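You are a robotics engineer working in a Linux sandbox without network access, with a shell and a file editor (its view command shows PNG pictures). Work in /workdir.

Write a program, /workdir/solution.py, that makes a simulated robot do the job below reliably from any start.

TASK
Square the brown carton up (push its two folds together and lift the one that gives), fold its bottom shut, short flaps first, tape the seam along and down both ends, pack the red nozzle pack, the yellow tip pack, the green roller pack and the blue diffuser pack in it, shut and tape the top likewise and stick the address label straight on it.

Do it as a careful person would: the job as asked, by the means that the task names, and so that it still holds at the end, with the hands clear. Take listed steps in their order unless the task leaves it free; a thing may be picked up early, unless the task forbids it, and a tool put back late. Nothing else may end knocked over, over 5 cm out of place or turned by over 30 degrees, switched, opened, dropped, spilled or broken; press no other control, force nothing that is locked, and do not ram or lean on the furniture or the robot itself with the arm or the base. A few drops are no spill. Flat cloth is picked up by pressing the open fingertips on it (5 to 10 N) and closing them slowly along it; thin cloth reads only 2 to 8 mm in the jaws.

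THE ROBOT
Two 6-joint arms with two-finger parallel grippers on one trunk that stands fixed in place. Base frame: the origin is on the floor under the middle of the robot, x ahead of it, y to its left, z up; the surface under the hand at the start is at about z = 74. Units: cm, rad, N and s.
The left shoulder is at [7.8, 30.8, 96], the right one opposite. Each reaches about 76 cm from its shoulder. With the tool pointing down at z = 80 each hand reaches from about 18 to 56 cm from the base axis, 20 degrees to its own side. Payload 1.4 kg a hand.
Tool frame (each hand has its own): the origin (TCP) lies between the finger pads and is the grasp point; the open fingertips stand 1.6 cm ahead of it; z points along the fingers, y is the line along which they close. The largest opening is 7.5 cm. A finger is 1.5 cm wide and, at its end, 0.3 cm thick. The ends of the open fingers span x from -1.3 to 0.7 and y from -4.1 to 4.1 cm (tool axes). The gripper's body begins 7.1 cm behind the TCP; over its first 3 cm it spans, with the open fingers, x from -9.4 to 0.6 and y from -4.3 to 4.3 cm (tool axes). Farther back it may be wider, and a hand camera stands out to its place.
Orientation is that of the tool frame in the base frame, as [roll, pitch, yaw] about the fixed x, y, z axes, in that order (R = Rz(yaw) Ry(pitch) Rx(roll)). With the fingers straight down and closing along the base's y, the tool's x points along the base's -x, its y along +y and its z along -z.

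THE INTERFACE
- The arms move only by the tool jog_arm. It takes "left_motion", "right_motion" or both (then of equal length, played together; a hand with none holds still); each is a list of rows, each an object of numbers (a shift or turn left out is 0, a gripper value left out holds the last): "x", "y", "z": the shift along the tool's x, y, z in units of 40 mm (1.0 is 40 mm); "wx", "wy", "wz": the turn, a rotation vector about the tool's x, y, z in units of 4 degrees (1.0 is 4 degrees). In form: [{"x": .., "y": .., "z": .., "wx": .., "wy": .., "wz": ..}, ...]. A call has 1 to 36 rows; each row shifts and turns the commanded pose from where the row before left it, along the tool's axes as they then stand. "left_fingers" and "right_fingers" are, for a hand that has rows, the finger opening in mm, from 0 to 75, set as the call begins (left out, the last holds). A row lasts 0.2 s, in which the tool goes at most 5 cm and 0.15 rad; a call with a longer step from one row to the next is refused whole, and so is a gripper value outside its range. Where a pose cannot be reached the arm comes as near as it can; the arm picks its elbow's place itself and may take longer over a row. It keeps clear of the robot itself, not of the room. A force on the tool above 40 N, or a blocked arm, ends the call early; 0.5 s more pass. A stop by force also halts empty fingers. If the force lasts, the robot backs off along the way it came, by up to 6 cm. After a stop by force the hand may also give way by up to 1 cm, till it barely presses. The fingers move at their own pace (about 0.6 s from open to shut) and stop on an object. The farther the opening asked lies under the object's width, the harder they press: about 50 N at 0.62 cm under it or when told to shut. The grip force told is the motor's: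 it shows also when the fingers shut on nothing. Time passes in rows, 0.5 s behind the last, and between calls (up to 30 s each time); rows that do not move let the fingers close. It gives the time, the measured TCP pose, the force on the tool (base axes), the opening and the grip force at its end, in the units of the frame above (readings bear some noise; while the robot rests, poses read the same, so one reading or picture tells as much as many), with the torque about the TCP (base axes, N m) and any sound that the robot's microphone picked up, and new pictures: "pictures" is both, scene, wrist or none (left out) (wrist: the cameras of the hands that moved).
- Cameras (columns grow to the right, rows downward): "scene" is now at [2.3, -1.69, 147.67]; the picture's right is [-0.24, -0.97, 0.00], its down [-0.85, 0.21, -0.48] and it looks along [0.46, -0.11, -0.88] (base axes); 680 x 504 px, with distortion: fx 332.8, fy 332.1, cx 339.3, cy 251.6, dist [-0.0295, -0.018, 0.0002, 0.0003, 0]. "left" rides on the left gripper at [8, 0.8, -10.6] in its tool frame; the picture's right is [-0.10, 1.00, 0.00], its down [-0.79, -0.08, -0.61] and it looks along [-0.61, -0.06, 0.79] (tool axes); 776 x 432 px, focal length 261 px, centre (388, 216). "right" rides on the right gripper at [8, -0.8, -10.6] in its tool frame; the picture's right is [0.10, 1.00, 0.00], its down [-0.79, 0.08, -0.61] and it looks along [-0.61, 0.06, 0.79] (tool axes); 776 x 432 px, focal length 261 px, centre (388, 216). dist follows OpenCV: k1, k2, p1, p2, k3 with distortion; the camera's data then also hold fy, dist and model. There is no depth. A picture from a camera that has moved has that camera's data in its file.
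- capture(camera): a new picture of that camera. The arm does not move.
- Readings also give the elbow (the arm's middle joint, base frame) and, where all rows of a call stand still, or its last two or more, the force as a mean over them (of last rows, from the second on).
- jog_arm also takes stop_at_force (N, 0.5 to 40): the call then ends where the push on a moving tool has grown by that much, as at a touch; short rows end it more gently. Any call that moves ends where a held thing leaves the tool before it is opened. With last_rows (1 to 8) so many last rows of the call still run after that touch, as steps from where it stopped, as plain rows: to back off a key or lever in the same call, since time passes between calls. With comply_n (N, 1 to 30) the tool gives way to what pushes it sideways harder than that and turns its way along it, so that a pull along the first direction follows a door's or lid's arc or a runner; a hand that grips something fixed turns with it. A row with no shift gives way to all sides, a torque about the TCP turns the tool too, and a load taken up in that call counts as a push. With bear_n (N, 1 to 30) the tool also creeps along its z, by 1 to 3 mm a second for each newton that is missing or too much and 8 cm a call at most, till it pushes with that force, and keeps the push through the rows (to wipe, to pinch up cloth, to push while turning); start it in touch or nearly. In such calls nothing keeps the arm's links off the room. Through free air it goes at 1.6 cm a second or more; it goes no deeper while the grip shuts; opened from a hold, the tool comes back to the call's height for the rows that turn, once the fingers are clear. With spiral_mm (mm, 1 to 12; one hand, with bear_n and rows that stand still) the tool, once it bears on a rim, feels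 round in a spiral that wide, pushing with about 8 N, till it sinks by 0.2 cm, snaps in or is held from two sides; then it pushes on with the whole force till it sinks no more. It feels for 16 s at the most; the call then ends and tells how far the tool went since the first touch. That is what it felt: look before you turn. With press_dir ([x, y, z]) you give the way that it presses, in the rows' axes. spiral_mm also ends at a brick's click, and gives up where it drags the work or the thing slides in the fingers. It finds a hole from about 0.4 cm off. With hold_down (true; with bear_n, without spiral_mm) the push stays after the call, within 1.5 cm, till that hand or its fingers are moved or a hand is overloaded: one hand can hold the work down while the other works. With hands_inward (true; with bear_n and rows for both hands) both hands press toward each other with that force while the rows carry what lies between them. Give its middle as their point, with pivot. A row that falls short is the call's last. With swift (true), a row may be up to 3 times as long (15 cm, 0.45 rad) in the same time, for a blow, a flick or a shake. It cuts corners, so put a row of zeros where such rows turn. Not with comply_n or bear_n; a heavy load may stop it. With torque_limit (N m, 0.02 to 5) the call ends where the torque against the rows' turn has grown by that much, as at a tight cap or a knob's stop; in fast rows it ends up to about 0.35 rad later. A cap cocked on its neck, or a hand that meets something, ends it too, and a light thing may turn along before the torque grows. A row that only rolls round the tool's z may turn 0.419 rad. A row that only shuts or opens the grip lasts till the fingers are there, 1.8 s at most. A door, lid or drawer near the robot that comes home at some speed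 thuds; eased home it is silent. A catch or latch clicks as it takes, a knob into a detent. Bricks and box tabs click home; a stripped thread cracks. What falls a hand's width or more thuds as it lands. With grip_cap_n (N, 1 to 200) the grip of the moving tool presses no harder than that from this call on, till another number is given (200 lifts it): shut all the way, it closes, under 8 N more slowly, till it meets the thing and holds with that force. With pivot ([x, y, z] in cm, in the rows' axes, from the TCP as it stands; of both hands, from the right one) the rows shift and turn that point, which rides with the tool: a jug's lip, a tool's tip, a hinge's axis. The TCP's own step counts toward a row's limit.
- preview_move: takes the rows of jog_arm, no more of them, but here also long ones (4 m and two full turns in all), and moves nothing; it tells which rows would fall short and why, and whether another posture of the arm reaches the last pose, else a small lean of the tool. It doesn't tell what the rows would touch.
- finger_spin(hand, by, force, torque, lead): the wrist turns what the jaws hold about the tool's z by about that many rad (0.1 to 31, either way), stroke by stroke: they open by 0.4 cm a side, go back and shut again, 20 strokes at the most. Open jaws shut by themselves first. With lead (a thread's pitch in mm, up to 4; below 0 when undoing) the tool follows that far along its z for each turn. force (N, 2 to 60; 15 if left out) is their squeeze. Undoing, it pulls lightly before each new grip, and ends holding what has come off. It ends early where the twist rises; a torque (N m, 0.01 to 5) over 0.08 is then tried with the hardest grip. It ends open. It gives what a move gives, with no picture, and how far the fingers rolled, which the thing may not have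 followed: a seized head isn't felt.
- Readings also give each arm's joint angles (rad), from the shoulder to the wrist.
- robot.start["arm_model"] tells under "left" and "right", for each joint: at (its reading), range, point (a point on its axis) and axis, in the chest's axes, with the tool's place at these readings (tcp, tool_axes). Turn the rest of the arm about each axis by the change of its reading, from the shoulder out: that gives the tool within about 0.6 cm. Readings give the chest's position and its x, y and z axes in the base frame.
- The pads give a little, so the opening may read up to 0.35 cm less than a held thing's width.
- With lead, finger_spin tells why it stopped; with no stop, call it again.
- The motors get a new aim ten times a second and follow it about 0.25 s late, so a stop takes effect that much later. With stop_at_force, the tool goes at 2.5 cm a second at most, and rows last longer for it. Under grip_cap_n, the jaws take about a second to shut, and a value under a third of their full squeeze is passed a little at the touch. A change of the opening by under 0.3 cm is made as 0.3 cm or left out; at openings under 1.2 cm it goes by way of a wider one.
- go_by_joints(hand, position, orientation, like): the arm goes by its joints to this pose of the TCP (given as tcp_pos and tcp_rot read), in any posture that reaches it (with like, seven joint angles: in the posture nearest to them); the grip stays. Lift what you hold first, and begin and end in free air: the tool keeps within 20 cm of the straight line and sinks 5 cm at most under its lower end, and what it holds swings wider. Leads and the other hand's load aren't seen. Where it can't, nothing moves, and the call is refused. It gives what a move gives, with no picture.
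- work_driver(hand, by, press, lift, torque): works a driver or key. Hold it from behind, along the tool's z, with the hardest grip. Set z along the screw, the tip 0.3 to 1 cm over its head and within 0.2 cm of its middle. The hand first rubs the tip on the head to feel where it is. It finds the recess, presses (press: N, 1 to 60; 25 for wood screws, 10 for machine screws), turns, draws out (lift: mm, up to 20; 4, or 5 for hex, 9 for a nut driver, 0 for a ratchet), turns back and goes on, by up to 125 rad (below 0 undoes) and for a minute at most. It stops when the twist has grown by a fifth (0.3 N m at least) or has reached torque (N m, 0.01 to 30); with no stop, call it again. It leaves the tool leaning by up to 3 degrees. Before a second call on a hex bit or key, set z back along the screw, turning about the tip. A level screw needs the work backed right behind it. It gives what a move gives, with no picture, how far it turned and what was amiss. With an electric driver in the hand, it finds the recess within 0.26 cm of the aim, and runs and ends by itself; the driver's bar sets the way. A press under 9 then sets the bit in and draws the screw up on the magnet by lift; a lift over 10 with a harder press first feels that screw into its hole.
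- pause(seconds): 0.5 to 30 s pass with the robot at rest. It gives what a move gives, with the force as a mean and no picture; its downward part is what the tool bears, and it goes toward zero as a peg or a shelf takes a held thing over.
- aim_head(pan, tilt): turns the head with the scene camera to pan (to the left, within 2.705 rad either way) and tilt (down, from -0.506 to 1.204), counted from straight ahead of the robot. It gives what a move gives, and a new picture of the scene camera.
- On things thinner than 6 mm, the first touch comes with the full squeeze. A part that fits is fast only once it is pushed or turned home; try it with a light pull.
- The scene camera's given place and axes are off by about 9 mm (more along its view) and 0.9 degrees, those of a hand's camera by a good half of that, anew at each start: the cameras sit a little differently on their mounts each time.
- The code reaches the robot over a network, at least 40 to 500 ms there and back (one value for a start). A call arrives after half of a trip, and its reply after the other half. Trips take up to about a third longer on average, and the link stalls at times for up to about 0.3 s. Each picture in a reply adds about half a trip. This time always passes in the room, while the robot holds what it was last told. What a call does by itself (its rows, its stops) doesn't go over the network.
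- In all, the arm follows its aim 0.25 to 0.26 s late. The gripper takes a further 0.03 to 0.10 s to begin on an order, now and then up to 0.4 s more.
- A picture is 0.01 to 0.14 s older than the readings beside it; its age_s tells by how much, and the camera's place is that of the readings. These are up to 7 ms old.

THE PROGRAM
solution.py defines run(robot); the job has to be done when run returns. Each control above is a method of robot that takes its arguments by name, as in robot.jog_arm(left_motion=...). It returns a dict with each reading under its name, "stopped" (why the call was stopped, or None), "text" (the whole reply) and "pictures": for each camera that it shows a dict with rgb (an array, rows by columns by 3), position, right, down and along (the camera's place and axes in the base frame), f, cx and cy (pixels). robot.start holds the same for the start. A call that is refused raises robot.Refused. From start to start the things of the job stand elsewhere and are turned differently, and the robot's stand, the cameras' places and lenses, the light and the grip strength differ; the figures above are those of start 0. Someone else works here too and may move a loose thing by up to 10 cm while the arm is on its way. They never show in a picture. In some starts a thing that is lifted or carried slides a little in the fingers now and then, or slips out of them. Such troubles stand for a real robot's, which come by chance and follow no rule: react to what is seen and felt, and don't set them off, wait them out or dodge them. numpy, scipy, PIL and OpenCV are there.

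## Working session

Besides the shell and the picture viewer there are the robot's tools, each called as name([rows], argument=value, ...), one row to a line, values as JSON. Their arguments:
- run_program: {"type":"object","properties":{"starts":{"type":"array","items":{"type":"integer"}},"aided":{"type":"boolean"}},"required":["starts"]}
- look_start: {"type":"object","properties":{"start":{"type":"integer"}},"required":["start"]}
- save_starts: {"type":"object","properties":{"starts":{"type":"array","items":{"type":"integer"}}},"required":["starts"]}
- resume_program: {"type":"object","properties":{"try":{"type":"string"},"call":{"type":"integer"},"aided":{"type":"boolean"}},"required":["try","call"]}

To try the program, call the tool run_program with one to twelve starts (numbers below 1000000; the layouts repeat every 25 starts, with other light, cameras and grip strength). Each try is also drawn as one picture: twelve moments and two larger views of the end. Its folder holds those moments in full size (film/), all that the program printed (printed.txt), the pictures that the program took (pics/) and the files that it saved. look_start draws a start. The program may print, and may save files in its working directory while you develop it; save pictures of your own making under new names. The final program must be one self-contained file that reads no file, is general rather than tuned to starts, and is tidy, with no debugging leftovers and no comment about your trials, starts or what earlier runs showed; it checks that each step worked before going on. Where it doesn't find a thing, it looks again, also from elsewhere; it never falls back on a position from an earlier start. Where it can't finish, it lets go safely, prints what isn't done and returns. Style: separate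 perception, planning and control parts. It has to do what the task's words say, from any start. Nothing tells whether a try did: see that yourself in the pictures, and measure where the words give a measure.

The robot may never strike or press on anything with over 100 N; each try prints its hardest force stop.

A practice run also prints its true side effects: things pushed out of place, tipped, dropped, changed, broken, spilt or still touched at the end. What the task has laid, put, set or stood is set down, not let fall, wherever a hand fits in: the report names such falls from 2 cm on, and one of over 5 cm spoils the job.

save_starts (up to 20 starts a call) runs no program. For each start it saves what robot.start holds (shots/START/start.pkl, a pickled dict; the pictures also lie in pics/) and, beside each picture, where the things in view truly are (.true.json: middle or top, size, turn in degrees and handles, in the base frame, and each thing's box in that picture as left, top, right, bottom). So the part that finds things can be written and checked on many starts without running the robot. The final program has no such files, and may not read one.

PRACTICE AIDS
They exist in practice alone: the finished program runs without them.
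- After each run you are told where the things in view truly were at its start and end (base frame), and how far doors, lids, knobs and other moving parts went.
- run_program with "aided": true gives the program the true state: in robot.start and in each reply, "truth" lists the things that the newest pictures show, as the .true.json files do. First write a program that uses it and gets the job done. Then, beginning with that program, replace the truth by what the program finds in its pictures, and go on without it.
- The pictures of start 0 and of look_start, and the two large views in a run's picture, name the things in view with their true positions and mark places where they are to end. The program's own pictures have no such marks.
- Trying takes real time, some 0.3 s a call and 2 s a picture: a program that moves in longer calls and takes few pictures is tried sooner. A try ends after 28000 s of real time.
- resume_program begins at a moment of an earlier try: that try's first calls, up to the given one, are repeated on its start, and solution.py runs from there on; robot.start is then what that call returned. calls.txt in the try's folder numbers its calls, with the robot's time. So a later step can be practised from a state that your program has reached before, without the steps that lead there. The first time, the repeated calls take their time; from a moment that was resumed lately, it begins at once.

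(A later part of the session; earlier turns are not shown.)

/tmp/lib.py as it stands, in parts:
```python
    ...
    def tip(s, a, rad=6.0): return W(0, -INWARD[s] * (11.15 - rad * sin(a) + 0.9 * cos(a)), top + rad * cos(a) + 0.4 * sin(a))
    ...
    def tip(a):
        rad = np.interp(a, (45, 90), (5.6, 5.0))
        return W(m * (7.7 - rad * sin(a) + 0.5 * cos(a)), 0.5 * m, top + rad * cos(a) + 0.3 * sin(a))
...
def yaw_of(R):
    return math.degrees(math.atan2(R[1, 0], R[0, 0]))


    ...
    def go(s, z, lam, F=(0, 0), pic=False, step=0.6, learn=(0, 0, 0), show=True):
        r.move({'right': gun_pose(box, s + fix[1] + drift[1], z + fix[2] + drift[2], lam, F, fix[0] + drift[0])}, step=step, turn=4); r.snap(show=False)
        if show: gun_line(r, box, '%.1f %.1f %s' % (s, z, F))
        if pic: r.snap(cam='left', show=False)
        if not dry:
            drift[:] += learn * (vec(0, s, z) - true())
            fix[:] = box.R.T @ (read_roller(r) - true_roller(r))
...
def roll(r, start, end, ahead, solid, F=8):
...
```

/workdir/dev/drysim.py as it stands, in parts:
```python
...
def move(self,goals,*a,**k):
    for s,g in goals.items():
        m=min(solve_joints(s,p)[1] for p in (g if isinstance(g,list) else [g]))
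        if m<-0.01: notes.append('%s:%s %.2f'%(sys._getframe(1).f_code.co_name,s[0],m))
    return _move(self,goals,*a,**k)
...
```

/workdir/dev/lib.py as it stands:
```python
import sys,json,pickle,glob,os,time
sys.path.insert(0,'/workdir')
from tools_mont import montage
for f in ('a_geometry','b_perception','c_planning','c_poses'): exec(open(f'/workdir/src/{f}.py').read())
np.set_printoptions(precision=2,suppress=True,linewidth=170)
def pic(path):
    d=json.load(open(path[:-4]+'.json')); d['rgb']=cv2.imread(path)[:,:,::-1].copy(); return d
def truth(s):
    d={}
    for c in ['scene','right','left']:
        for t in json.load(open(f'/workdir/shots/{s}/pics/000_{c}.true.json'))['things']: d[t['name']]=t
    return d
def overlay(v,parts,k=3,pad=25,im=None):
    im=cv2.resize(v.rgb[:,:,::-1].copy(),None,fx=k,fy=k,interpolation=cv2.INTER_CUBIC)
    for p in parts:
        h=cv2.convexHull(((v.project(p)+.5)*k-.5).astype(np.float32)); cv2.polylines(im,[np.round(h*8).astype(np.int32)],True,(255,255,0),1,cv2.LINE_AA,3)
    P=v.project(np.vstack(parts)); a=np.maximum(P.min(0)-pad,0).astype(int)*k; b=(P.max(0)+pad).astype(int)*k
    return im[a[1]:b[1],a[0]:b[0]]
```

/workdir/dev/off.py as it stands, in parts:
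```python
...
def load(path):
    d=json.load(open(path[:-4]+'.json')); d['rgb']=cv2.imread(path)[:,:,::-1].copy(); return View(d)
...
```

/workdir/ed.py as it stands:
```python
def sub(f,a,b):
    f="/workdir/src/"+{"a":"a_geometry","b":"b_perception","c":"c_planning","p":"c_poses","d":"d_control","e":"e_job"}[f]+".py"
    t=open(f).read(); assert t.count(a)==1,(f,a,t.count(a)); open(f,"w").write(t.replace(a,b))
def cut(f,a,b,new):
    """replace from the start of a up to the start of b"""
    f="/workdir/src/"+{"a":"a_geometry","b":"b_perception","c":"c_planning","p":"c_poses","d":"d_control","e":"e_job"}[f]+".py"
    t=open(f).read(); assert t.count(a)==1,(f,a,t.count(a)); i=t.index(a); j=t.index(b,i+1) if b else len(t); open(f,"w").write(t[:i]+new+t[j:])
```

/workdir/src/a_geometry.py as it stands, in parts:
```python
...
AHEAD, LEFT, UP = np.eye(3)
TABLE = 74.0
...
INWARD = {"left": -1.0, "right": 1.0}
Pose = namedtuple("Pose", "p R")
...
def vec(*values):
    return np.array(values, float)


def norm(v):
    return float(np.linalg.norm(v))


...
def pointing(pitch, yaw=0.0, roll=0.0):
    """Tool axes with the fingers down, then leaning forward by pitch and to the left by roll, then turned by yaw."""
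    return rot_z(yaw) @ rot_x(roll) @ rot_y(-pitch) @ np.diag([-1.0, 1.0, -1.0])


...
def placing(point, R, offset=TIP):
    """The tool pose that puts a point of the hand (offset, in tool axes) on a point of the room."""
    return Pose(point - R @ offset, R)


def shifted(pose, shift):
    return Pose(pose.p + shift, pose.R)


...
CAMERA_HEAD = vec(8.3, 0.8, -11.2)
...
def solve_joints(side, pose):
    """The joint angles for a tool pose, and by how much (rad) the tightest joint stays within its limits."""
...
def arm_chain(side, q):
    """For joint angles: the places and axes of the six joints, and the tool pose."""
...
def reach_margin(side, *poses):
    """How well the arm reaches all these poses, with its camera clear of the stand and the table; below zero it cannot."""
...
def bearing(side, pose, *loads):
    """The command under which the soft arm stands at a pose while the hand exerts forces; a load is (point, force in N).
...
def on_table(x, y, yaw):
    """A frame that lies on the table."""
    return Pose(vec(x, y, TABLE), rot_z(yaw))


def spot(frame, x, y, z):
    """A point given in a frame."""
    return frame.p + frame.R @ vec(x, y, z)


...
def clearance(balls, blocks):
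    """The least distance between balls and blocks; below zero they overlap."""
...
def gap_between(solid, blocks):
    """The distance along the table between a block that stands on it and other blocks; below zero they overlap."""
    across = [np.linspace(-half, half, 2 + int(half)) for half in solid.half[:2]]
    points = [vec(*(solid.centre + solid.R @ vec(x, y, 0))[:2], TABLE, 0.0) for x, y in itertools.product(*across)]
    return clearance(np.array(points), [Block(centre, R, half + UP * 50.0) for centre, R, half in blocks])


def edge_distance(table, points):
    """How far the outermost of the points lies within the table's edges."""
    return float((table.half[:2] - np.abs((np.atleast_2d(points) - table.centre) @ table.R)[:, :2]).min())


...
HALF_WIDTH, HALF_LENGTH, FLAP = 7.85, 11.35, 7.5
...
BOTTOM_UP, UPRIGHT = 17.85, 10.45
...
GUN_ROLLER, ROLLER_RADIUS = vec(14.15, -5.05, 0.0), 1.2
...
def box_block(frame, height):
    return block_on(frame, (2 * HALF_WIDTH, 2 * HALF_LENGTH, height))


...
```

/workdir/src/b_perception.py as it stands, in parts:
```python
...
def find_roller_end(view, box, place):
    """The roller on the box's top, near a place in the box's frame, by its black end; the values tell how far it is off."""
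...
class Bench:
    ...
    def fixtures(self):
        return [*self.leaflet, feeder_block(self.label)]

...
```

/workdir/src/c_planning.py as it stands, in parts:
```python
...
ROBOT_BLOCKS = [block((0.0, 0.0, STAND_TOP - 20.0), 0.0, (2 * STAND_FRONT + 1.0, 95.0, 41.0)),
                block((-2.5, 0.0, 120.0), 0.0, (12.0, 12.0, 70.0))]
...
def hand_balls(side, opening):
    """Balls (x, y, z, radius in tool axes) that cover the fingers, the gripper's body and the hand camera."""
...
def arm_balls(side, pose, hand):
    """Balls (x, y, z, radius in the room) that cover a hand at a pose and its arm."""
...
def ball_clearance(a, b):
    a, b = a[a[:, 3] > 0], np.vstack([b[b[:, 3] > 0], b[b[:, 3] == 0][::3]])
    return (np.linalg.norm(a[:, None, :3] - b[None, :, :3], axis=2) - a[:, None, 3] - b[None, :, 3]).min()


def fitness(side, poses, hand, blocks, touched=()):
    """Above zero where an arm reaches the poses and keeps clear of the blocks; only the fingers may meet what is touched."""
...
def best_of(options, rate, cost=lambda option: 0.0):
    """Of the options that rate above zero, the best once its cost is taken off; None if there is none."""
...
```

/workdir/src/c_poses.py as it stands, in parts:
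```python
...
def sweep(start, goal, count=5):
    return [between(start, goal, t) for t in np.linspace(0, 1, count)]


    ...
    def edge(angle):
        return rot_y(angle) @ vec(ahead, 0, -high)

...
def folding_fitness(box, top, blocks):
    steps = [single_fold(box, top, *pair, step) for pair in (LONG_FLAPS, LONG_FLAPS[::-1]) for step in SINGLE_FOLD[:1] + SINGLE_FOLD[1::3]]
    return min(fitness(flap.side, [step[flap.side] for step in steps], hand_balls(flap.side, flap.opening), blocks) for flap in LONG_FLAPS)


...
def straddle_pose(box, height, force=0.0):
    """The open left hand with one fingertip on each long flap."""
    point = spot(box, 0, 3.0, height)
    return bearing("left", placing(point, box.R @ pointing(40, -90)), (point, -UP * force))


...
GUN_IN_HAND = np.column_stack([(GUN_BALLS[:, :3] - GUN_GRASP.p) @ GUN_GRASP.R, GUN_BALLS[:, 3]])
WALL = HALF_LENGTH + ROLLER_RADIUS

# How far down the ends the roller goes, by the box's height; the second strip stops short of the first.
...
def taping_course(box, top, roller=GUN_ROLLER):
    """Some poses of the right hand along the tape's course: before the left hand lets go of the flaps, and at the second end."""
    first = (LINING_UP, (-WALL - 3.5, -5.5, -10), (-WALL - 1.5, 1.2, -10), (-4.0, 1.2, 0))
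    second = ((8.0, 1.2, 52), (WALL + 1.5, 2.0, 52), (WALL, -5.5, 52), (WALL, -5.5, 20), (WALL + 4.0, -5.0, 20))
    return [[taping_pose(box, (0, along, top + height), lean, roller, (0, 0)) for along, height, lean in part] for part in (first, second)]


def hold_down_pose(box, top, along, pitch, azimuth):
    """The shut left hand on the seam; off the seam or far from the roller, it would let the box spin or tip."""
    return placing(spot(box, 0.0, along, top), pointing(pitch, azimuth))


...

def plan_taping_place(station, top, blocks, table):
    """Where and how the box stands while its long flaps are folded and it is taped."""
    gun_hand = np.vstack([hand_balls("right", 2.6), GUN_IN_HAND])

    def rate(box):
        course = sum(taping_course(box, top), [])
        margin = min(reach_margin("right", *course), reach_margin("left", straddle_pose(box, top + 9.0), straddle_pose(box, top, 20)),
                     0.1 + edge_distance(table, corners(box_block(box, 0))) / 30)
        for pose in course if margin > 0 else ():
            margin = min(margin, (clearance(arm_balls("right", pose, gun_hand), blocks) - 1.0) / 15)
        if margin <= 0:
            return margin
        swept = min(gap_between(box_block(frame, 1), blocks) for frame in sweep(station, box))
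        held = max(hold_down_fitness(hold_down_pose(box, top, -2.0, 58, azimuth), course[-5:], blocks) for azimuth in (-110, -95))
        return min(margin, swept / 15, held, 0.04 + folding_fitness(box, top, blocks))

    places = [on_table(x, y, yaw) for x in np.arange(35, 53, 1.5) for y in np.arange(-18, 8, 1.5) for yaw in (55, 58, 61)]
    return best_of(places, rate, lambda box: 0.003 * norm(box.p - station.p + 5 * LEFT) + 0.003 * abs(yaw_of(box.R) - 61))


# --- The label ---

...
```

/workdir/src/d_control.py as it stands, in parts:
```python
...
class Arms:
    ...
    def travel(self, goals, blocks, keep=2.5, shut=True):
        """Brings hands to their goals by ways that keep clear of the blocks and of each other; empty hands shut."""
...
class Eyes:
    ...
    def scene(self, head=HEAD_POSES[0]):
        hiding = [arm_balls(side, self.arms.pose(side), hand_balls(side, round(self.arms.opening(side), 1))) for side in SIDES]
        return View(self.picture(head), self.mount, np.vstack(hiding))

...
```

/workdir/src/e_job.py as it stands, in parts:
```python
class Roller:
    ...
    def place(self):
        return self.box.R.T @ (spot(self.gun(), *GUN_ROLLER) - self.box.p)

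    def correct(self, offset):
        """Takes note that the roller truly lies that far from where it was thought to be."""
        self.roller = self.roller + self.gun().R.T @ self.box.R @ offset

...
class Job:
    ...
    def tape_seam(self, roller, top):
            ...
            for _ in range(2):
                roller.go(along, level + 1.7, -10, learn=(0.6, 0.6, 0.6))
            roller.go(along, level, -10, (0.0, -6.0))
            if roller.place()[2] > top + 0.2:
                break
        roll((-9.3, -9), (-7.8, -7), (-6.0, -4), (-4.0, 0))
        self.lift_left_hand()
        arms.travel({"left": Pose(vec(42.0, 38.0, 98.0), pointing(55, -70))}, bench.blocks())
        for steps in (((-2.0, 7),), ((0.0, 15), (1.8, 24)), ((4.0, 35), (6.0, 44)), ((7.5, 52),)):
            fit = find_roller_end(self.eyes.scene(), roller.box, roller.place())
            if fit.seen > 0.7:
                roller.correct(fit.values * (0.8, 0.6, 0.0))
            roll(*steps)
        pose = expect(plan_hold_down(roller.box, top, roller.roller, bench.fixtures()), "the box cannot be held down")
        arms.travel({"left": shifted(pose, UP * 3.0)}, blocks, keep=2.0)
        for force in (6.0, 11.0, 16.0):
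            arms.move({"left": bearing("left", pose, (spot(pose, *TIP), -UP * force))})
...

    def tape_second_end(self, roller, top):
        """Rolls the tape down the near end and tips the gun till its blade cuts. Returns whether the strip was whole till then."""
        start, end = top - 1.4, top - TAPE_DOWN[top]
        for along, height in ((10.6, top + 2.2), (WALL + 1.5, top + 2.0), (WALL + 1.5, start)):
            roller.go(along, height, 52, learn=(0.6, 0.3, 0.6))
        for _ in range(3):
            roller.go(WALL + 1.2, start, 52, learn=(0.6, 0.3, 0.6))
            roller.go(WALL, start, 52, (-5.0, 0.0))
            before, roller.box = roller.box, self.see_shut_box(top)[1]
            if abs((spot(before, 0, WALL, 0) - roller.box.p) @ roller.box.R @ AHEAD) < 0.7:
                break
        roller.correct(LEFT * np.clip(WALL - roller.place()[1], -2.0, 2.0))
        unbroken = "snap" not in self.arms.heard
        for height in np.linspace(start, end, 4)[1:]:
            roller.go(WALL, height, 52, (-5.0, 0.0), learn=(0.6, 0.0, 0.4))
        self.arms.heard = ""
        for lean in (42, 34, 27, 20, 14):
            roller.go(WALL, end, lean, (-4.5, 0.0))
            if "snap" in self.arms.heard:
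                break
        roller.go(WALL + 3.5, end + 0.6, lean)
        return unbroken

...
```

```bash
cd /workdir/dev && sed -n '/^def solve_joints/,/^def arm_chain/p;/^def within_reach/,/^def hand_balls/p' ../src/a_geometry.py; grep -n "^STAND\|^JOINT\|^SHOULDER\|^CAMERA_HEAD\|^UPPER\|^HAND_" ../src/a_geometry.py; sed -n '/^def fitness/,/^def sweep/p;/^def best_of/,/^def /p' ../src/c_p*.py | head -60; cat > t_body.py <<'E'
from lib import *
seen=set()
for run in sorted(glob.glob('../runs/*_start*')):
    try: log=pickle.load(open(run+'/log.pkl','rb'))
    except Exception: continue
    for e in log:
        if len(e)<5: break
        n,name,chain,x,aim=e
        if isinstance(x,dict) and "robot's body" in x.get('text','') and (run,n//10) not in seen:
            seen.add((run,n//10))
            s='right' if 'right hand out' in x['text'] else 'left'
            P=Pose(np.array(x[s+'_tcp_pos']),Rotation.from_euler('xyz',x[s+'_tcp_rot']).as_matrix())
            pl=arm_chain(s,solve_joints(s,P)[0])[0]
            print(run[8:],n,s,chain[:25],P.p.round(0),'m %.2f'%reach_margin(s,P),'wrist',pl[3].round(0),pl[4].round(0),'cam',(P.p+P.R@(CAMERA_HEAD*vec(1,-INWARD[s],1))).round(0))
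E
python3 t_body.py | tail -12
```

```text
def solve_joints(side, pose):
    """The joint angles for a tool pose, and by how much (rad) the tightest joint stays within its limits."""
    m = INWARD[side]
    wrist = pose.p - HAND_LINK * pose.R[:, 2] - HAND_CRANK * pose.R[:, 0] - SHOULDER[side]
    pan = math.atan2(wrist[1], wrist[0])
    local = rot_z(-math.degrees(pan)) @ pose.R
    bend = math.asin(min(1.0, max(-1.0, -local[1, 2])))
    pitch = (math.atan2(local[0, 2], local[2, 2]) + 1.0) % (2 * math.pi) - 1.0
    roll = math.atan2(local[1, 0], local[1, 1])
    out = math.hypot(wrist[0], wrist[1]) - SHOULDER_OUT - WRIST_LINK * math.sin(pitch)
    high = wrist[2] - WRIST_LINK * math.cos(pitch)
    span = math.hypot(out, high)
    elbow = math.acos(min(1.0, max(-1.0, (span ** 2 - UPPER_ARM ** 2 - FOREARM ** 2) / (2 * UPPER_ARM * FOREARM))))
    lift = math.atan2(out, high) - math.atan2(FOREARM * math.sin(elbow), UPPER_ARM + FOREARM * math.cos(elbow))
    q = vec(m * pan, lift, elbow + FOREARM_BEND, pitch - lift - elbow - FOREARM_BEND, math.pi / 2 + m * bend, m * roll)
    return q, min((q - JOINT_LOW).min(), (JOINT_HIGH - q).min(), (UPPER_ARM + FOREARM - span) / 12.0)


def arm_chain(side, q):
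def within_reach(side, pose):
    """The pose itself, or the one that the arm comes to with its joints held just within their limits."""
    q, margin = solve_joints(side, pose)
    if margin > 0.01 and q[2] > STRAIGHTEST:
        return pose
    q[1] -= max(STRAIGHTEST - q[2], 0) / 2
    q[3] -= max(STRAIGHTEST - q[2], 0) / 2
    q[2] = max(q[2], STRAIGHTEST)
    return arm_chain(side, np.clip(q, JOINT_LOW + 0.012, JOINT_HIGH - 0.012))[2]


def bearing(side, pose, *loads):
    """The command under which the soft arm stands at a pose while the hand exerts forces; a load is (point, force in N).
    The forces are lessened where the hand would lag so far that the arm counts as blocked."""
    q = solve_joints(side, pose)[0]
    places, axes, tool = arm_chain(side, q)
    torques = sum(np.einsum("ij,ij->i", np.cross((point - places) / 100.0, force), axes) for point, force in loads)
    lag = norm(arm_chain(side, q + torques / JOINT_STIFFNESS)[2].p - tool.p)
    moved = arm_chain(side, q + torques / JOINT_STIFFNESS * MOST_LAG / max(lag, MOST_LAG))[2]
    return Pose(pose.p + moved.p - tool.p, moved.R @ tool.R.T @ pose.R)


def azimuth_of(way):
    return math.degrees(math.atan2(way[1], way[0]))


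def yaw_of(R):
    return azimuth_of(R[:, 0])


def azimuth_from(side, point):
    """The direction in which an arm stretches towards a point."""
    return azimuth_of(point - SHOULDER[side])


def on_table(x, y, yaw):
    """A frame that lies on the table."""
    return Pose(vec(x, y, TABLE), rot_z(yaw))


def spot(frame, x, y, z):
    """A point given in a frame."""
    return frame.p + frame.R @ vec(x, y, z)


def block(centre, yaw, size):
    return Block(np.asarray(centre, float), rot_z(yaw), np.asarray(size, float) / 2)


def block_on(frame, size, x=0.0, y=0.0):
    """A block that stands on a frame's plane."""
    return Block(spot(frame, x, y, size[2] / 2), frame.R, np.asarray(size, float) / 2)


def corners(solid):
    return solid.centre + np.array(list(itertools.product((-1, 1), repeat=3))) * solid.half @ solid.R.T


def clearance(balls, blocks):
    """The least distance between balls and blocks; below zero they overlap."""
    least = np.inf
    for centre, R, half in blocks:
        beyond = np.abs((balls[:, :3] - centre) @ R) - half
        distance = np.linalg.norm(np.maximum(beyond, 0), axis=1) + np.minimum(beyond.max(axis=1), 0)
        least = min(least, (distance - balls[:, 3]).min())
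    return least


def gap_between(solid, blocks):
    """The distance along the table between a block that stands on it and other blocks; below zero they overlap."""
    across = [np.linspace(-half, half, 2 + int(half)) for half in solid.half[:2]]
    points = [vec(*(solid.centre + solid.R @ vec(x, y, 0))[:2], TABLE, 0.0) for x, y in itertools.product(*across)]
    return clearance(np.array(points), [Block(centre, R, half + UP * 50.0) for centre, R, half in blocks])


def edge_distance(table, points):
    """How far the outermost of the points lies within the table's edges."""
    return float((table.half[:2] - np.abs((np.atleast_2d(points) - table.centre) @ table.R)[:, :2]).min())


def within(table, points, margin=0.0):
    return edge_distance(table, points) > margin


def alike(a, b, distance, angle):
    return norm(a.p - b.p) < distance and angle_between(a.R, b.R) < angle


# The carton: its frame lies under its middle, with y along the seam. While it is flat, the frame lies under the middle
# of the lower long wall, with the bottom flaps towards -x and the fold that gives on the -y side.
HALF_WIDTH, HALF_LENGTH, FLAP = 7.85, 11.35, 7.5
HALF_TUBE = 12.55
FLAT_SIZE, FLAT_MIDDLE = (2 * HALF_TUBE, 37.0, 1.0), -7.5
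BOTTOM_UP, UPRIGHT = 17.85, 10.45
FOLD_BRACED, FOLD_GIVING, SHORT_WALL = 11.0, -26.0, 15.0

# The upper flaps of the standing box, in the order of folding: the hand that folds it, that hand's sideways lean and its
# opening, the flap's outward direction, how far out and how far above the box's top its hinge lies, its half length,
# the force (N) that folds it and the angle that it springs back to. Two spread fingers keep the box from spinning.
Flap = namedtuple("Flap", "side lean opening out half rise reach force rest")
SHORT_FLAPS = Flap("left", 18, 0.0, LEFT, 11.15, -0.6, 7.4, 4.8, 90.0), Flap("right", 18, 0.0, -LEFT, 11.15, -0.6, 7.4, 4.8, 90.0)
LONG_FLAPS = Flap("left", 42, 0.0, AHEAD, 7.7, -0.25, 11.0, 7.0, 53.0), Flap("right", 0, 7.4, -AHEAD, 7.7, -0.25, 11.0, 7.0, 53.0)
FLAPS = SHORT_FLAPS + LONG_FLAPS

PACKS = {"red": (8.0, 5.4, 3.0), "yellow": (6.2, 4.2, 2.8), "green": (4.6, 4.6, 3.2), "blue": (7.2, 3.6, 3.0)}

# A pack on the table: the frame under its middle, and its length, width and height as it lies there.
Pack = namedtuple("Pack", "p R size")

# The label's frame lies under its middle, with x towards the back of the feeder.
LABEL_LENGTH, LABEL_WIDTH, FEEDER_HEIGHT = 11.4, 7.6, 7.5

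# The tape gun: x runs from the handle to the roller, z along the roll's axis; lying, its middle is at GUN_HEIGHT.
GUN_HEIGHT, TAPE_WIDTH = 2.9, 4.8
GUN_ROLL, ROLL_RADIUS = vec(3.75, 0.85, 0.0), 5.4
GUN_ROLLER, ROLLER_RADIUS = vec(14.15, -5.05, 0.0), 1.2
GUN_HANDLE = Block(vec(-8.7, -1.75, 0.0), np.eye(3), vec(6.3, 1.3, 1.1))


def flat_block(frame):
    return block_on(frame, FLAT_SIZE, y=FLAT_MIDDLE)


def box_block(frame, height):
    return block_on(frame, (2 * HALF_WIDTH, 2 * HALF_LENGTH, height))


def pack_block(pack):
    return block_on(pack, pack.size)


def feeder_block(label):
    return block_on(label, (11.8, 12.0, FEEDER_HEIGHT), x=2.6)


def gun_blocks(frame):
    return [block_on(frame, (12.6, 2.6, 4.0), -8.7, -1.75), block_on(frame, (10.8, 10.8, 5.6), 3.75, 0.85),
            block_on(frame, (8.0, 7.5, 5.8), 12.0, -2.7)]
118:SHOULDER = {side: vec(6.01, -30.0 * INWARD[side], 96.02) for side in SIDES}
119:SHOULDER_OUT, UPPER_ARM, FOREARM, FOREARM_BEND, WRIST_LINK, HAND_LINK, HAND_CRANK = 2.0, 26.4, 25.225, 0.24, 7.39, 16.64, 4.4
120:JOINT_LOW = vec(-2.583, -1.536, 0.035, -1.536, 0.035, -2.059)
121:JOINT_HIGH = vec(3.019, 2.059, 3.054, 1.536, 3.107, 2.059)
122:JOINT_STIFFNESS = vec(80, 80, 80, 10, 10, 10)
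124:CAMERA_HEAD = vec(8.3, 0.8, -11.2)
125:STAND_FRONT, STAND_TOP = 16.0, 85.5
def fitness(side, poses, hand, blocks, touched=()):
    """Above zero where an arm reaches the poses and keeps clear of the blocks; only the fingers may meet what is touched."""
    margin = min(reach_margin(side, *poses), 0.15)
    for pose in poses:
        if margin > 0:
            balls = arm_balls(side, pose, hand)
            margin = min(margin, (clearance(balls, blocks) - 0.6) / 10, clearance(balls[balls[:, 3] > 0], [TABLE_BLOCK, *touched]) / 10)
    return margin


def best_of(options, rate, cost=lambda option: 0.0):
def best_of(options, rate, cost=lambda option: 0.0):
    """Of the options that rate above zero, the best once its cost is taken off; None if there is none."""
    """Of the options that rate above zero, the best once its cost is taken off; None if there is none."""
    best, highest = None, -np.inf
    best, highest = None, -np.inf
    for price, option in sorted(((cost(option), option) for option in options), key=lambda pair: pair[0]):
    for price, option in sorted(((cost(option), option) for option in options), key=lambda pair: pair[0]):
        if 0.15 - price <= highest:
        if 0.15 - price <= highest:
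            break
            break
        rating = min(rate(option), 0.15)
        rating = min(rate(option), 0.15)
        if rating > 0 and rating - price > highest:
        if rating > 0 and rating - price > highest:
            best, highest = option, rating - price
            best, highest = option, rating - price
    return best
    return best




def joint_line(a, b):
def joint_line(a, b):
    count = int(np.abs((b - a) * (12, 12, 8, 8, 8, 8)).max()) + 1
    return [a + (b - a) * (k + 1) / count for k in range(count)]


def plan_travel(side, start, goal, hand, blocks, other_arm, keep):
    """Tool poses from start to goal that keep clear of the blocks and the other arm, or None."""
    blocks = [*blocks, TABLE_BLOCK, *ROBOT_BLOCKS]

    def room(pose):
        balls = arm_balls(side, pose, hand)
        return min(clearance(balls, blocks), ball_clearance(balls, other_arm) - 1.0)

    ends = [(pose, room(pose)) for pose in (start, goal)]
    if ball_clearance(arm_balls(side, goal, hand), other_arm) < 0:
        return None

    def free(a, b):
        for q in joint_line(a, b):
            pose = arm_chain(side, q)[2]
            need = min([keep] + [at - 0.2 + 0.2 * norm(pose.p - end.p) for end, at in ends])
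            if room(pose) < need:
                return False
        return True

092_start0 9 right move<experiment [ 13. -20.  90.] m 0.48 wrist [ 14. -21. 114.] [ 15. -20. 107.] cam [  3. -21.  99.]
092_start0 11 right move<experiment [ 13. -20.  89.] m 0.49 wrist [ 14. -20. 114.] [ 15. -20. 107.] cam [  3. -21.  99.]
103_start0 416 right move<travel<put_gun<free_ [ 21.   4. 140.] m 0.55 wrist [  7. -13. 138.] [  7.  -6. 140.] cam [ 19.  -7. 133.]
108_start4 275 right move<go<tape_second_end<t [ 13.   5. 109.] m 0.63 wrist [  2. -13. 115.] [ -0.  -6. 113.] cam [ 11.  -9. 106.]
108_start4 280 right move<go<tape_second_end<t [ 12.   5. 109.] m 0.62 wrist [  2. -13. 115.] [ -0.  -6. 113.] cam [ 11.  -9. 106.]
```

```bash
cd /workdir/dev && grep -n -A3 "^ROBOT_BLOCKS" ../src/*.py | cut -c1-220; sed -n '/^def folding_fitness/,/^def /p;/^def straddle_pose/,/^def /p;/^def plan_station/,/^def /p' ../src/c_poses.py; cat > t_scan2.py <<'E'
from lib import *
top=BOTTOM_UP if sys.argv[1]=='b' else UPRIGHT
gun_hand = np.vstack([hand_balls("right", 2.6), GUN_IN_HAND])
LH=hand_balls('left',0.0)
def hold(box,alongs,pitches):
    course=taping_course(box,top)[1]
    Rs=[arm_balls('right',r,hand_balls('right',2.6)) for r in course]
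    Gs=[np.column_stack([r.p+GUN_IN_HAND[:,:3]@r.R.T,GUN_IN_HAND[:,3]]) for r in course]
    best=(-9,None)
    for c in itertools.product(alongs,pitches,range(-130,-45,10)):
        p=hold_down_pose(box,top,*c)
        if reach_margin('left',p,shifted(p,UP*3))<0.04: continue
        L=arm_balls('left',p,LH)
        if clearance(L[L[:,3]>0],[box_block(box,top)])<0.3: continue
        m=min(min(ball_clearance(L,r) for r in Rs),min(ball_clearance(L,g) for g in Gs)+5)
        if m>best[0]: best=(m,c)
    return best
for yaw in map(int,sys.argv[2:]):
    print('yaw',yaw,'(reach right, body, fold/straddle | arm clearance 58 / 75)')
    for x in (39,42,45,48,51):
        line='x%d'%x
        for y in (-16,-12,-8,-4,0):
            box=on_table(x,y,yaw); course=sum(taping_course(box,top),[])
            r=reach_margin('right',*course); b=min(clearance(arm_balls('right',p,gun_hand),ROBOT_BLOCKS) for p in course)
            f=min(reach_margin("left", straddle_pose(box, top + 9.0), straddle_pose(box, top, 20)),0.04+folding_fitness(box,top,[]))
            if r<-0.02 or f<-0.02: line+=' | %3d %2.0f %3d   -   - '%(r*100,b,f*100); continue
            h1=hold(box,(-1.5,-4),(58,)); h2=hold(box,(-1.5,-4),(66,75))
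            line+=' | %3d %2.0f %3d %3.1f %3.1f'%(r*100,b,f*100,h1[0],h2[0])
        print(line)
E
time python3 t_scan2.py b 55 60 65 70
```

```text
../src/c_planning.py:8:ROBOT_BLOCKS = [block((0.0, 0.0, STAND_TOP - 20.0), 0.0, (2 * STAND_FRONT + 1.0, 95.0, 41.0)),
../src/c_planning.py-9-                block((-2.5, 0.0, 120.0), 0.0, (12.0, 12.0, 70.0))]
../src/c_planning.py-10-PARKED = {side: Pose(vec(20.0, -50.0 * INWARD[side], 98.0), pointing(10, -55 * INWARD[side])) for side in SIDES}
../src/c_planning.py-11-
def folding_fitness(box, top, blocks):
    steps = [single_fold(box, top, *pair, step) for pair in (LONG_FLAPS, LONG_FLAPS[::-1]) for step in SINGLE_FOLD[:1] + SINGLE_FOLD[1::3]]
    return min(fitness(flap.side, [step[flap.side] for step in steps], hand_balls(flap.side, flap.opening), blocks) for flap in LONG_FLAPS)


def spreading_way(box, top, side, pitch, lean):
def straddle_pose(box, height, force=0.0):
    """The open left hand with one fingertip on each long flap."""
    point = spot(box, 0, 3.0, height)
    return bearing("left", placing(point, box.R @ pointing(40, -90)), (point, -UP * force))


# --- The packs ---

# Where a pack goes in the box: the hand's place across and along, its lean and pitch, and how far off its middle the pack is held.
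Slot = namedtuple("Slot", "across along lean pitch overhang")
SLOTS = {"red": Slot(-2.7, -1.8, -7, 12, 2.4), "yellow": Slot(3.6, -6.0, 12, 34, -1.2),
         "green": Slot(-2.9, -6.2, -7, 34, -0.6), "blue": Slot(4.0, -1.8, 12, 12, 2.0)}
GRIP_HEIGHT, BOX_FLOOR, HOVER = 2.4, 0.7, 5.0

# How a pack is taken: the hand's azimuth as seen from the pack, its pitch, how far off its middle the pack is held, and
# by how much the jaws turn the pack as they shut.
Pick = namedtuple("Pick", "azimuth pitch overhang skew", defaults=[0])


def pick_pose(pack, pick, height=0.0):
def plan_station(blocks, table):
    """Where the box stands while it is packed and its short flaps are folded."""
    def rate(box):
        packing = [pose for slot in SLOTS.values() for pose in packing_way(box, slot)]
        return min(0.06 + edge_distance(table, corners(box_block(box, 0))) / 25, 0.04 + gap_between(block_on(box, (26, 24, 1)), blocks) / 25,
                   0.04 + fitness("left", packing, hand_balls("left", 0.0), blocks),
                   *(0.04 + tucking_fitness(box, top, blocks) for top in (BOTTOM_UP, UPRIGHT)))

    places = [on_table(x, y, 0) for x in range(34, 52) for y in range(-9, 6)]
    return best_of(places, rate, lambda box: 0.004 * norm(box.p - vec(42.5, -3.5, TABLE)))


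def room_needed(station):
yaw 55 (reach right, body, fold/straddle | arm clearance 58 / 75)
x39 |  29 -2  19 6.6 8.4 |  38 -4  19 6.6 8.5 |  46 -4  19 5.9 7.5 |  55 -4  14 4.8 5.6 |  64 -4  -6   -   - 
x42 |  31 -0  18 5.2 8.1 |  39 -1  19 5.6 7.9 |  47 -1  19 4.8 6.6 |  50 -2  11 4.1 5.0 |  50 -2  -8   -   - 
x45 |  13  2   6 4.7 6.6 |  22  2  19 4.4 6.7 |  27  1  19 3.9 5.9 |  30  1   8 2.9 4.3 |  30  0 -10   -   - 
x48 |  -4  5  -5   -   -  |   2  4  15 3.3 6.6 |   7  3  14 3.3 4.7 |  10  3   5 1.7 3.2 |   9  2 -11   -   - 
x51 | -25  6 -19   -   -  | -17  6   1   -   -  | -12  5   1   -   -  | -10  5  -8   -   -  | -10  4 -23   -   - 
yaw 60 (reach right, body, fold/straddle | arm clearance 58 / 75)
x39 |  24 -1  19 7.1 8.9 |  32 -3  19 8.1 9.0 |  40 -5  19 7.2 9.2 |  49 -5  19 6.3 7.4 |  54 -5  11 5.1 5.8
x42 |  15  2  14 6.0 8.7 |  25 -1  19 7.0 8.8 |  31 -2  19 6.1 8.4 |  34 -2  19 5.5 6.9 |  34 -2   9 4.3 5.1
x45 |  -2  4   2   -   -  |   6  2  19 5.5 7.2 |  11  1  18 5.4 8.2 |  14  0  16 4.7 6.2 |  13  0   7 3.7 4.8
x48 | -22  6  -9   -   -  | -13  5  12   -   -  |  -8  4  13   -   -  |  -5  3   9   -   -  |  -6  3  -5   -   - 
x51 | -43  6 -22   -   -  | -34  6  -1   -   -  | -29  6  -4   -   -  | -27  5  -9   -   -  | -28  4 -24   -   - 
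yaw 65 (reach right, body, fold/straddle | arm clearance 58 / 75)
x39 |  15 -2  18 7.3 9.4 |  26 -2  19 8.3 9.5 |  35 -3  19 8.5 9.7 |  38 -5  19 7.8 9.5 |  38 -5  19 6.6 7.8
x42 |  -1  1   8 7.0 9.3 |   8  1  19 7.3 9.4 |  15 -2  19 7.5 9.5 |  18 -2  19 6.9 8.8 |  17 -2  16 5.7 6.9
x45 | -21  4  -1   -   -  | -10  3  18   -   -  |  -4  1  17   -   -  |  -1  1  14 6.2 8.0 |  -1  0  10 5.2 6.4
x48 | -41  6 -13   -   -  | -31  6   9   -   -  | -25  4  11   -   -  | -23  3   7   -   -  | -23  2  -6   -   - 
x51 | -62  6 -26   -   -  | -52  6  -4   -   -  | -47  6  -6   -   -  | -45  5 -10   -   -  | -45  5 -25   -   - 
yaw 70 (reach right, body, fold/straddle | arm clearance 58 / 75)
x39 |  -3  0  11   -   -  |  10 -3  19 8.5 10.1 |  18 -3  19 8.6 10.2 |  22 -4  19 8.8 10.3 |  21 -5  19 8.2 9.7
x42 | -22  1   2   -   -  |  -8  0  19   -   -  |   0  0  19 7.6 10.0 |   2 -2  18 8.6 10.1 |   1 -2  15 7.3 8.9
x45 | -41  4  -7   -   -  | -29  3  16   -   -  | -21  3  15   -   -  | -18  1  12   -   -  | -19  1   8   -   - 
x48 | -62  6 -18   -   -  | -50  6   4   -   -  | -43  5   8   -   -  | -40  4   5   -   -  | -41  3  -8   -   - 
x51 | -82  6 -31   -   -  | -71  6  -8   -   -  | -65  6  -7   -   -  | -62  6 -12   -   -  | -63  5 -26   -   - 
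real	0m2.487s
user	0m2.609s
sys	0m0.060s
```

```bash
cd /workdir && cat > /tmp/e1.py <<'E'
from ed import sub,cut
cut('p','def hold_down_pose(box, top, along','def hold_down_pose' if False else '# --- The label' if False else 'def plan_taping_place','''def hold_down_pose(box, top, along, pitch, azimuth, force=0.0):
    """The shut left hand on the seam; off the seam or far from the roller, it would let the box spin or tip."""
    point = spot(box, 0.0, along, top)
    return bearing("left", placing(point, pointing(pitch, azimuth)), (point, -UP * force))


def hold_down_fitness(box, top, hold, course, blocks):
    """Above zero where the left hand reaches a hold and keeps well clear of the right arm and the gun on their course."""
    pose, pressing = (hold_down_pose(box, top, *hold, force) for force in (0.0, HOLD_DOWN_FORCE))
    hand = hand_balls("left", 0.0)
    margin = min(fitness("left", [pose, shifted(pose, UP * 3)], hand, blocks), reach_margin("left", pressing) + 0.05)
    left, commanded = arm_balls("left", pose, hand), arm_balls("left", pressing, hand)
    for right in course if margin > 0 else ():
        gun = np.column_stack([right.p + GUN_IN_HAND[:, :3] @ right.R.T, GUN_IN_HAND[:, 3]])
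        margin = min(margin, (ball_clearance(commanded, arm_balls("right", right, hand_balls("right", 2.6))) - 3.5) / 25, 0.06 + ball_clearance(gun, left) / 30)
    return margin


def plan_hold_down(box, top, roller, blocks):
    course = taping_course(box, top, roller)[1]
    holds = itertools.product((0.0, -1.5, -3.0, -4.5), (42, 50, 58, 64, 70), range(-120, -45, 10))
    return max(holds, key=lambda hold: min(hold_down_fitness(box, top, hold, course, blocks), 0.13) - 0.0015 * hold[1] + 0.006 * hold[0])


def taping_fitness(box, top, blocks, table):
    """Above zero where the box can be taped; one of its corners may stand out over the table's edge."""
    gun_hand, course = np.vstack([hand_balls("right", 2.6), GUN_IN_HAND]), sum(taping_course(box, top), [])
    margin = min(reach_margin("right", *course), reach_margin("left", straddle_pose(box, top + 9.0), straddle_pose(box, top, 20)),
                 0.06 + edge_distance(table, spot(box, 0, 9.0, 0)) / 25)
    for pose in course if margin > 0 else ():
        balls = arm_balls("right", pose, gun_hand)
        margin = min(margin, (clearance(balls, blocks) - 1.0) / 15, (clearance(balls, ROBOT_BLOCKS) + 4.0) / 25)
    holds = itertools.product([-3.0], (58, 68), (-115, -100, -85))
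    return margin if margin <= 0 else min(margin, max(hold_down_fitness(box, top, hold, course[-5:], blocks) for hold in holds))


''')
s=open('src/c_poses.py').read()
i=s.index('def plan_taping_place'); j=s.index('\n\n\n',s.index('return best_of(places, rate',i))
s=s[:i]+'''def plan_taping_place(station, top, blocks, table):
    """Where and how the box stands while its long flaps are folded and it is taped."""
    def rate(box):
        margin = taping_fitness(box, top, blocks, table)
        if margin <= 0:
            return margin
        swept = min(gap_between(box_block(frame, 1), blocks) for frame in sweep(station, box))
        return min(margin, swept / 15, 0.04 + folding_fitness(box, top, blocks))

    places = [on_table(x, y, yaw) for x in np.arange(38, 51, 1.0) for y in np.arange(-15, 4, 1.5) for yaw in (55, 57, 59, 61)]
    return best_of(places, rate, lambda box: 0.002 * norm(box.p - vec(43.0, -10.0, TABLE)) + 0.002 * abs(yaw_of(box.R) - 59))'''+s[j:]
open('src/c_poses.py','w').write(s)
sub('p','WALL = HALF_LENGTH + ROLLER_RADIUS\n','WALL, HOLD_DOWN_FORCE = HALF_LENGTH + ROLLER_RADIUS, 16.0\n')
cut('e','        for steps in (((-2.0, 7),)','    def tape_second_end','''        for steps in (((-2.0, 7),), ((0.0, 15), (1.8, 24)), ((4.0, 35), (6.0, 44), (7.5, 52))):
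            fit = find_roller_end(self.eyes.scene(), roller.box, roller.place())
            if fit.seen > 0.35 and abs(fit.values[1]) < 1.5:
                roller.correct(fit.values * (0.8, 0.6, 0.0))
            roll(*steps)
        hold = functools.partial(hold_down_pose, roller.box, top, *plan_hold_down(roller.box, top, roller.roller, bench.fixtures()))
        arms.travel({"left": shifted(hold(), UP * 3.0)}, blocks, keep=2.0)
        for share in (0.4, 0.7, 1.0):
            arms.move({"left": hold(share * HOLD_DOWN_FORCE)})
        for along in (8.8, 10.0):
            roller.go(along, level, 52, (0.0, -6.0), learn=(0.6, 0.4, 0.0))

''')
E
PYTHONPATH=/workdir python3 /tmp/e1.py && cd dev && cat t_place.py; cat lib.py | head -30
```

```text
from lib import *
top=BOTTOM_UP if sys.argv[1]=='b' else UPRIGHT
def gun_balls(pose): return np.column_stack([pose.p+GUN_IN_HAND[:,:3]@pose.R.T,GUN_IN_HAND[:,3]])
for yaw in (55,61,67):
  print('yaw',yaw)
  for x in (38,41,44,47,50):
    row=''
    for y in (-6,-9,-12,-15,-18):
        box=on_table(x,y,yaw)
        first,second=taping_course(box,top)
        second=second+[taping_pose(box,(0,WALL+1.5,top+2),52,force=(0,0))]
        rm=reach_margin('right',*first,*second)
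        if rm<0: row+=' |'+' '*27; continue
        arm=np.vstack([arm_balls('right',p,hand_balls('right',2.6)) for p in second])
        gun=np.vstack([gun_balls(taping_pose(box,(0,a,top+h),l)) for a,h,l in ((8,1.2,52),(WALL+1.5,2,52),(WALL,-5,52),(WALL,-5,20))])
        best=None
        for along in (0,-2,-4,-6):
            for pitch in (30,40,50,60):
                for az in range(-120,-30,10):
                    p=placing(spot(box,0.3,along,top),pointing(pitch,az,0))
                    if reach_margin('left',p,shifted(p,UP*3))<0.05: continue
                    L=arm_balls('left',p,hand_balls('left',0.0))
                    c,g=ball_clearance(L,arm),ball_clearance(gun,L)
                    s=min(c-5.5,g-1.5,1)+0.1*along-0.01*pitch
                    if best is None or s>best[0]: best=(s,c,g,along,pitch,az)
        row+=' | %4.2f '%(rm)+('%4.1f %4.1f %2d %d %4d  '%best[1:] if best else '      -               ')
    print(x,row)
import sys,json,pickle,glob,os,time
sys.path.insert(0,'/workdir')
from tools_mont import montage
for f in ('a_geometry','b_perception','c_planning','c_poses'): exec(open(f'/workdir/src/{f}.py').read())
np.set_printoptions(precision=2,suppress=True,linewidth=170)
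def pic(path):
    d=json.load(open(path[:-4]+'.json')); d['rgb']=cv2.imread(path)[:,:,::-1].copy(); return d
def truth(s):
    d={}
    for c in ['scene','right','left']:
        for t in json.load(open(f'/workdir/shots/{s}/pics/000_{c}.true.json'))['things']: d[t['name']]=t
    return d
def overlay(v,parts,k=3,pad=25,im=None):
    im=cv2.resize(v.rgb[:,:,::-1].copy(),None,fx=k,fy=k,interpolation=cv2.INTER_CUBIC)
    for p in parts:
        h=cv2.convexHull(((v.project(p)+.5)*k-.5).astype(np.float32)); cv2.polylines(im,[np.round(h*8).astype(np.int32)],True,(255,255,0),1,cv2.LINE_AA,3)
    P=v.project(np.vstack(parts)); a=np.maximum(P.min(0)-pad,0).astype(int)*k; b=(P.max(0)+pad).astype(int)*k
    return im[a[1]:b[1],a[0]:b[0]]
```

```bash
cd /workdir && PYTHONPATH=/workdir python3 - <<'E'
from ed import sub
sub('p','fitness("left", [pose, shifted(pose, UP * 3)], hand, blocks), reach','fitness("left", [pose, shifted(pose, UP * 3)], hand, blocks, [box_block(box, top)]), reach')
E
cat dev/drysim.py | cut -c1-200 | head -70; sed -n '/^def plan_shift/,/^def /p;/^def squeeze_pose/,/^def /p;/^def plan_roll/,/^def /p;/^Hold/,/^def /p' src/c_poses.py
```

```text
# kinematic stand-in: follows the rows, things are where the job expects them
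from layouts import *
for f in ('d_control','e_job'): exec(open(f'/workdir/src/{f}.py').read(),globals())
import lib
for k,v in list(globals().items()): setattr(lib,k,v)
class R:
    class Refused(Exception): pass
    def __init__(s,n): s.start=pickle.load(open(f'/workdir/shots/{n}/start.pkl','rb')); s.x=dict(s.start); s.t=0; s.calls=0; s.pics=0
    def jog_arm(s,**k):
        s.x=dict(s.x,stopped=None,text='',heard='rip'); s.calls+=1; s.t+=0.75+0.2*max(len(k.get(h+'_motion',[])) for h in SIDES)
        for h in SIDES:
            p=np.array(s.x[h+'_tcp_pos'],float); Q=Rotation.from_euler('xyz',s.x[h+'_tcp_rot'])
            for r in k.get(h+'_motion',[]):
                assert 4*norm([r[a] for a in 'xyz'])<=5 and np.radians(4*norm([r['w'+a] for a in 'xyz']))<=0.15
                p=p+Q.apply([4*r[a] for a in 'xyz']); Q=Q*Rotation.from_rotvec(np.radians([4*r['w'+a] for a in 'xyz']))
            s.x[h+'_tcp_pos']=p.tolist(); s.x[h+'_tcp_rot']=Q.as_euler('xyz').tolist()
            if h+'_fingers' in k:
                g=k[h+'_fingers']/10
                if g==0 and 'grip_cap_n' in k:
                    f=sys._getframe()
                    while f and f.f_code.co_name not in('take_pack','take_gun','tow_gun','carry_tube'): f=f.f_back
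                    if f: g={'take_pack':lambda:PACKS[f.f_locals['name']][1],'carry_tube':lambda:0.27}.get(f.f_code.co_name,lambda:2.6)()
                s.x[h+'_finger_gap']=g
        return s.x
    def pause(s,seconds): s.t+=seconds; return s.x
notes=[]
_move=Arms.move
def move(self,goals,*a,**k):
    for s,g in goals.items():
        m=min(solve_joints(s,p)[1] for p in (g if isinstance(g,list) else [g]))
        if m<-0.01: notes.append('%s:%s %.2f'%(sys._getframe(1).f_code.co_name,s[0],m))
    return _move(self,goals,*a,**k)
Arms.move=move
_expect=expect
def expect(c,t):
    if t in('the fold does not give','the box has not rolled') or 'gun has moved' in t or 'flap does not fold' in t: return True
    if not c: notes.append('!'+t+'@'+sys._getframe(2).f_code.co_name+'/'+sys._getframe(3).f_code.co_name)
    return _expect(c,t)
Roller.correct=lambda s,o:None
_go=Roller.go
def go(s,a,h,l,f=(0,0),learn=None):
    _go(s,a,h,l,f,(0,0,0)); s.at=vec(0,a,h)
Roller.at=vec(0,0,0); Roller.go=go; Roller.place=lambda s:s.at
_tape=Job.tape
def tape(s,top): Roller.top=top; return _tape(s,top)
Job.tape=tape
def sim(n):
    L=layout(n); r=R(n); job=Job(r); b=job.bench; notes.clear(); g=globals()
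    def look():
        job.park(); b.table=L['table']; b.leaflet=[L['leaflet']]; b.label=L['label']; job.gun_home=b.gun=L['gun']; b.carton=L['carton']; b.packs={k:Pack(*v,PACKS[k]) for k,v in L['packs'].items()}
    def see_carton(form=None,near=None):
        r.pics+=1; b.form,b.carton=form or b.form,near or b.carton; return np.array(b.form.more)
    def count(*a): r.pics+=1
    job.look_round=look; job.see_carton=see_carton; job.see_things=job.see_gun=count; job.see_pack_below=lambda side,name:count() or b.packs[name]
    class V:
        def evidence(*a): pass
    job.eyes.scene=lambda: count() or V()
    g['find_roller']=lambda *a:Fit(np.zeros(4),0,1); g['taped_share']=lambda *a:(1,5); g['find_label']=lambda *a:Fit(None,1,0); g['fit_outline']=lambda v,e,s,gs,*a:Fit(gs[0],0,1)
    g['top_face']=lambda *a:''; g['shows_inside']=lambda *a:True; job.eyes.hand=lambda s:count(); g['find_roller_end']=lambda *a:Fit(np.zeros(3),0,1); job.see_shut_box=lambda top:(count(),b.carton)
    g['find_stuck_label']=lambda v,box:Fit((0,0,yaw_of(box.R)),0,1)
    for m in ('put_pack','pull_pack','drag','tow_gun','squeeze_along','carry_tube'):
        def w(*a,m=m,f=getattr(job,m),**k):
            notes.append({'put_pack':lambda:job.held[0][0].upper()+job.held[1][0]+show(a[0]),'carry_tube':lambda:'carry'+str(a[0][1].p.round())+str(a[0][1].R[:,2].round(2)),'pull_pack':lambda:'pull-'+
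        setattr(job,m,w)
    t=time.time(); res='OK'
    job.attempt=lambda step,*a,tries=0: step(*a)
    for name,step in job.steps():
        try: step()
        except Trouble as e: res='FAIL '+name; break
    print(n,res,'%.0fs %d calls %d pics cpu %.0f'%(r.t,r.calls,r.pics,time.time()-t),' '.join(notes),flush=True)
Hold = namedtuple("Hold", "pitch lean half", defaults=[HALF_LENGTH])
LEVEL_HOLDS = tuple(Hold(pitch, lean) for pitch in range(-30, 100, 10) for lean in (24, 30, 40, 50, 60))
ROLLING_HOLDS = tuple(Hold(pitch, lean) for pitch in range(50, 95, 5) for lean in (35, 45, 55))
LIGHT_SQUEEZE, FIRM_SQUEEZE, STAND_OFF = 5.5, 8.0, 2.8


def squeeze_pose(side, frame, hold, gap=0.0, force=0.0):
def squeeze_pose(side, frame, hold, gap=0.0, force=0.0):
    forward, inward = rot_y(-hold.pitch), INWARD[side] * LEFT
    R = tool_axes(forward @ -UP * cos(hold.lean) + inward * sin(hold.lean), forward @ -AHEAD)
    point = frame.p - frame.R @ inward * (hold.half + gap)
    pose = placing(point, frame.R @ R, finger_edge(INWARD[side]))
    return bearing(side, pose, (point, frame.R @ inward * force + 0.5 * UP)) if force else pose


def plan_holds(frames, holds, carton, blocks, least=0.0):
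def plan_shift(box, goal, form, blocks):
    """Where the box can be slid and turned to, the goal or part of the way, with the frames and holds for it; or None.
    A standing box is held by that pair of walls which faces the hands best."""
    for part, (aside, least) in itertools.product((1.0, 0.6, 0.35), ((0.0, 0.04), (-4.5, 0.04), (0.0, 0.0), (-4.5, 0.0))):
        place = between(box, goal, part)
        turns = sorted((0, -90, 90) if form.standing else (0,), key=lambda turn: abs(yaw_of(between(box, place, 0.5).R) + turn))
        for turn in turns[:2]:
            frames = [Pose(frame.p + frame.R @ rot_z(turn) @ vec(aside, 0, form.firm), frame.R @ rot_z(turn)) for frame in sweep(box, place)]
            holds = plan_holds(frames, [hold._replace(half=HALF_WIDTH) if turn else hold for hold in LEVEL_HOLDS], form.solid(box), blocks, least)
            if holds:
                return place, frames, holds
    return None


def plan_roll(start, end, ahead, carton, blocks):
def plan_roll(start, end, ahead, carton, blocks):
    """Frames and holds that roll the box forward onto the face that lies ahead of the grip; None if none do."""
    high = start.p[2] - TABLE

    def edge(angle):
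        return rot_y(angle) @ vec(ahead, 0, -high)

    def landed(angle):
        return Pose(spot(end, -high, 0, 0) - end.R @ edge(angle), end.R)

    for turn in (90, 85, 80, 75, 70):
        frames = [start]
        for t in np.linspace(0, 1, 7):
            p, R = between(start, landed(turn), t)
            frames.append(Pose(vec(*p[:2], TABLE + 1.5 - edge(turn * t)[2]), R @ rot_y(turn * t)))
        frames += [Pose(landed(angle).p - UP * sink, end.R @ rot_y(turn)) for angle, sink in ((turn, 0), (45 + turn / 2, 0.3), (90, 0.3))]
        holds = plan_holds(frames, ROLLING_HOLDS, carton, blocks, 0.03)
        if holds:
            return frames, holds
    return None


# --- The flaps ---

# A flap springs back by two fifths, so the short ones are bent far into the box.
FLAP_STAND_OFF, TUCKED = 5.2, 148.0

# The way of a hand that folds one flap: how far inside and above the hinge its tip is, its pitch and its efforts inward and down.
SINGLE_FOLD = ((-5.7, 6.3, 4, 0.0, 0.0), (-3.2, 4.8, 4, 0.15, 0.0), (0.0, 4.5, 4, 0.7, 0.3), (1.7, 4.1, 5, 0.7, 0.45), (3.3, 3.7, 8, 0.7, 0.6),
               (4.3, 2.9, 14, 0.55, 0.8), (5.0, 1.6, 22, 0.35, 0.95), (5.3, 0.0, 32, 0.1, 1.3))
BRACING_PITCH = {"left": 45, "right": 58}


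def flap_pose(box, top, flap, inside, above, pitch, inward=0.0, down=0.0, lean=1.0):
```

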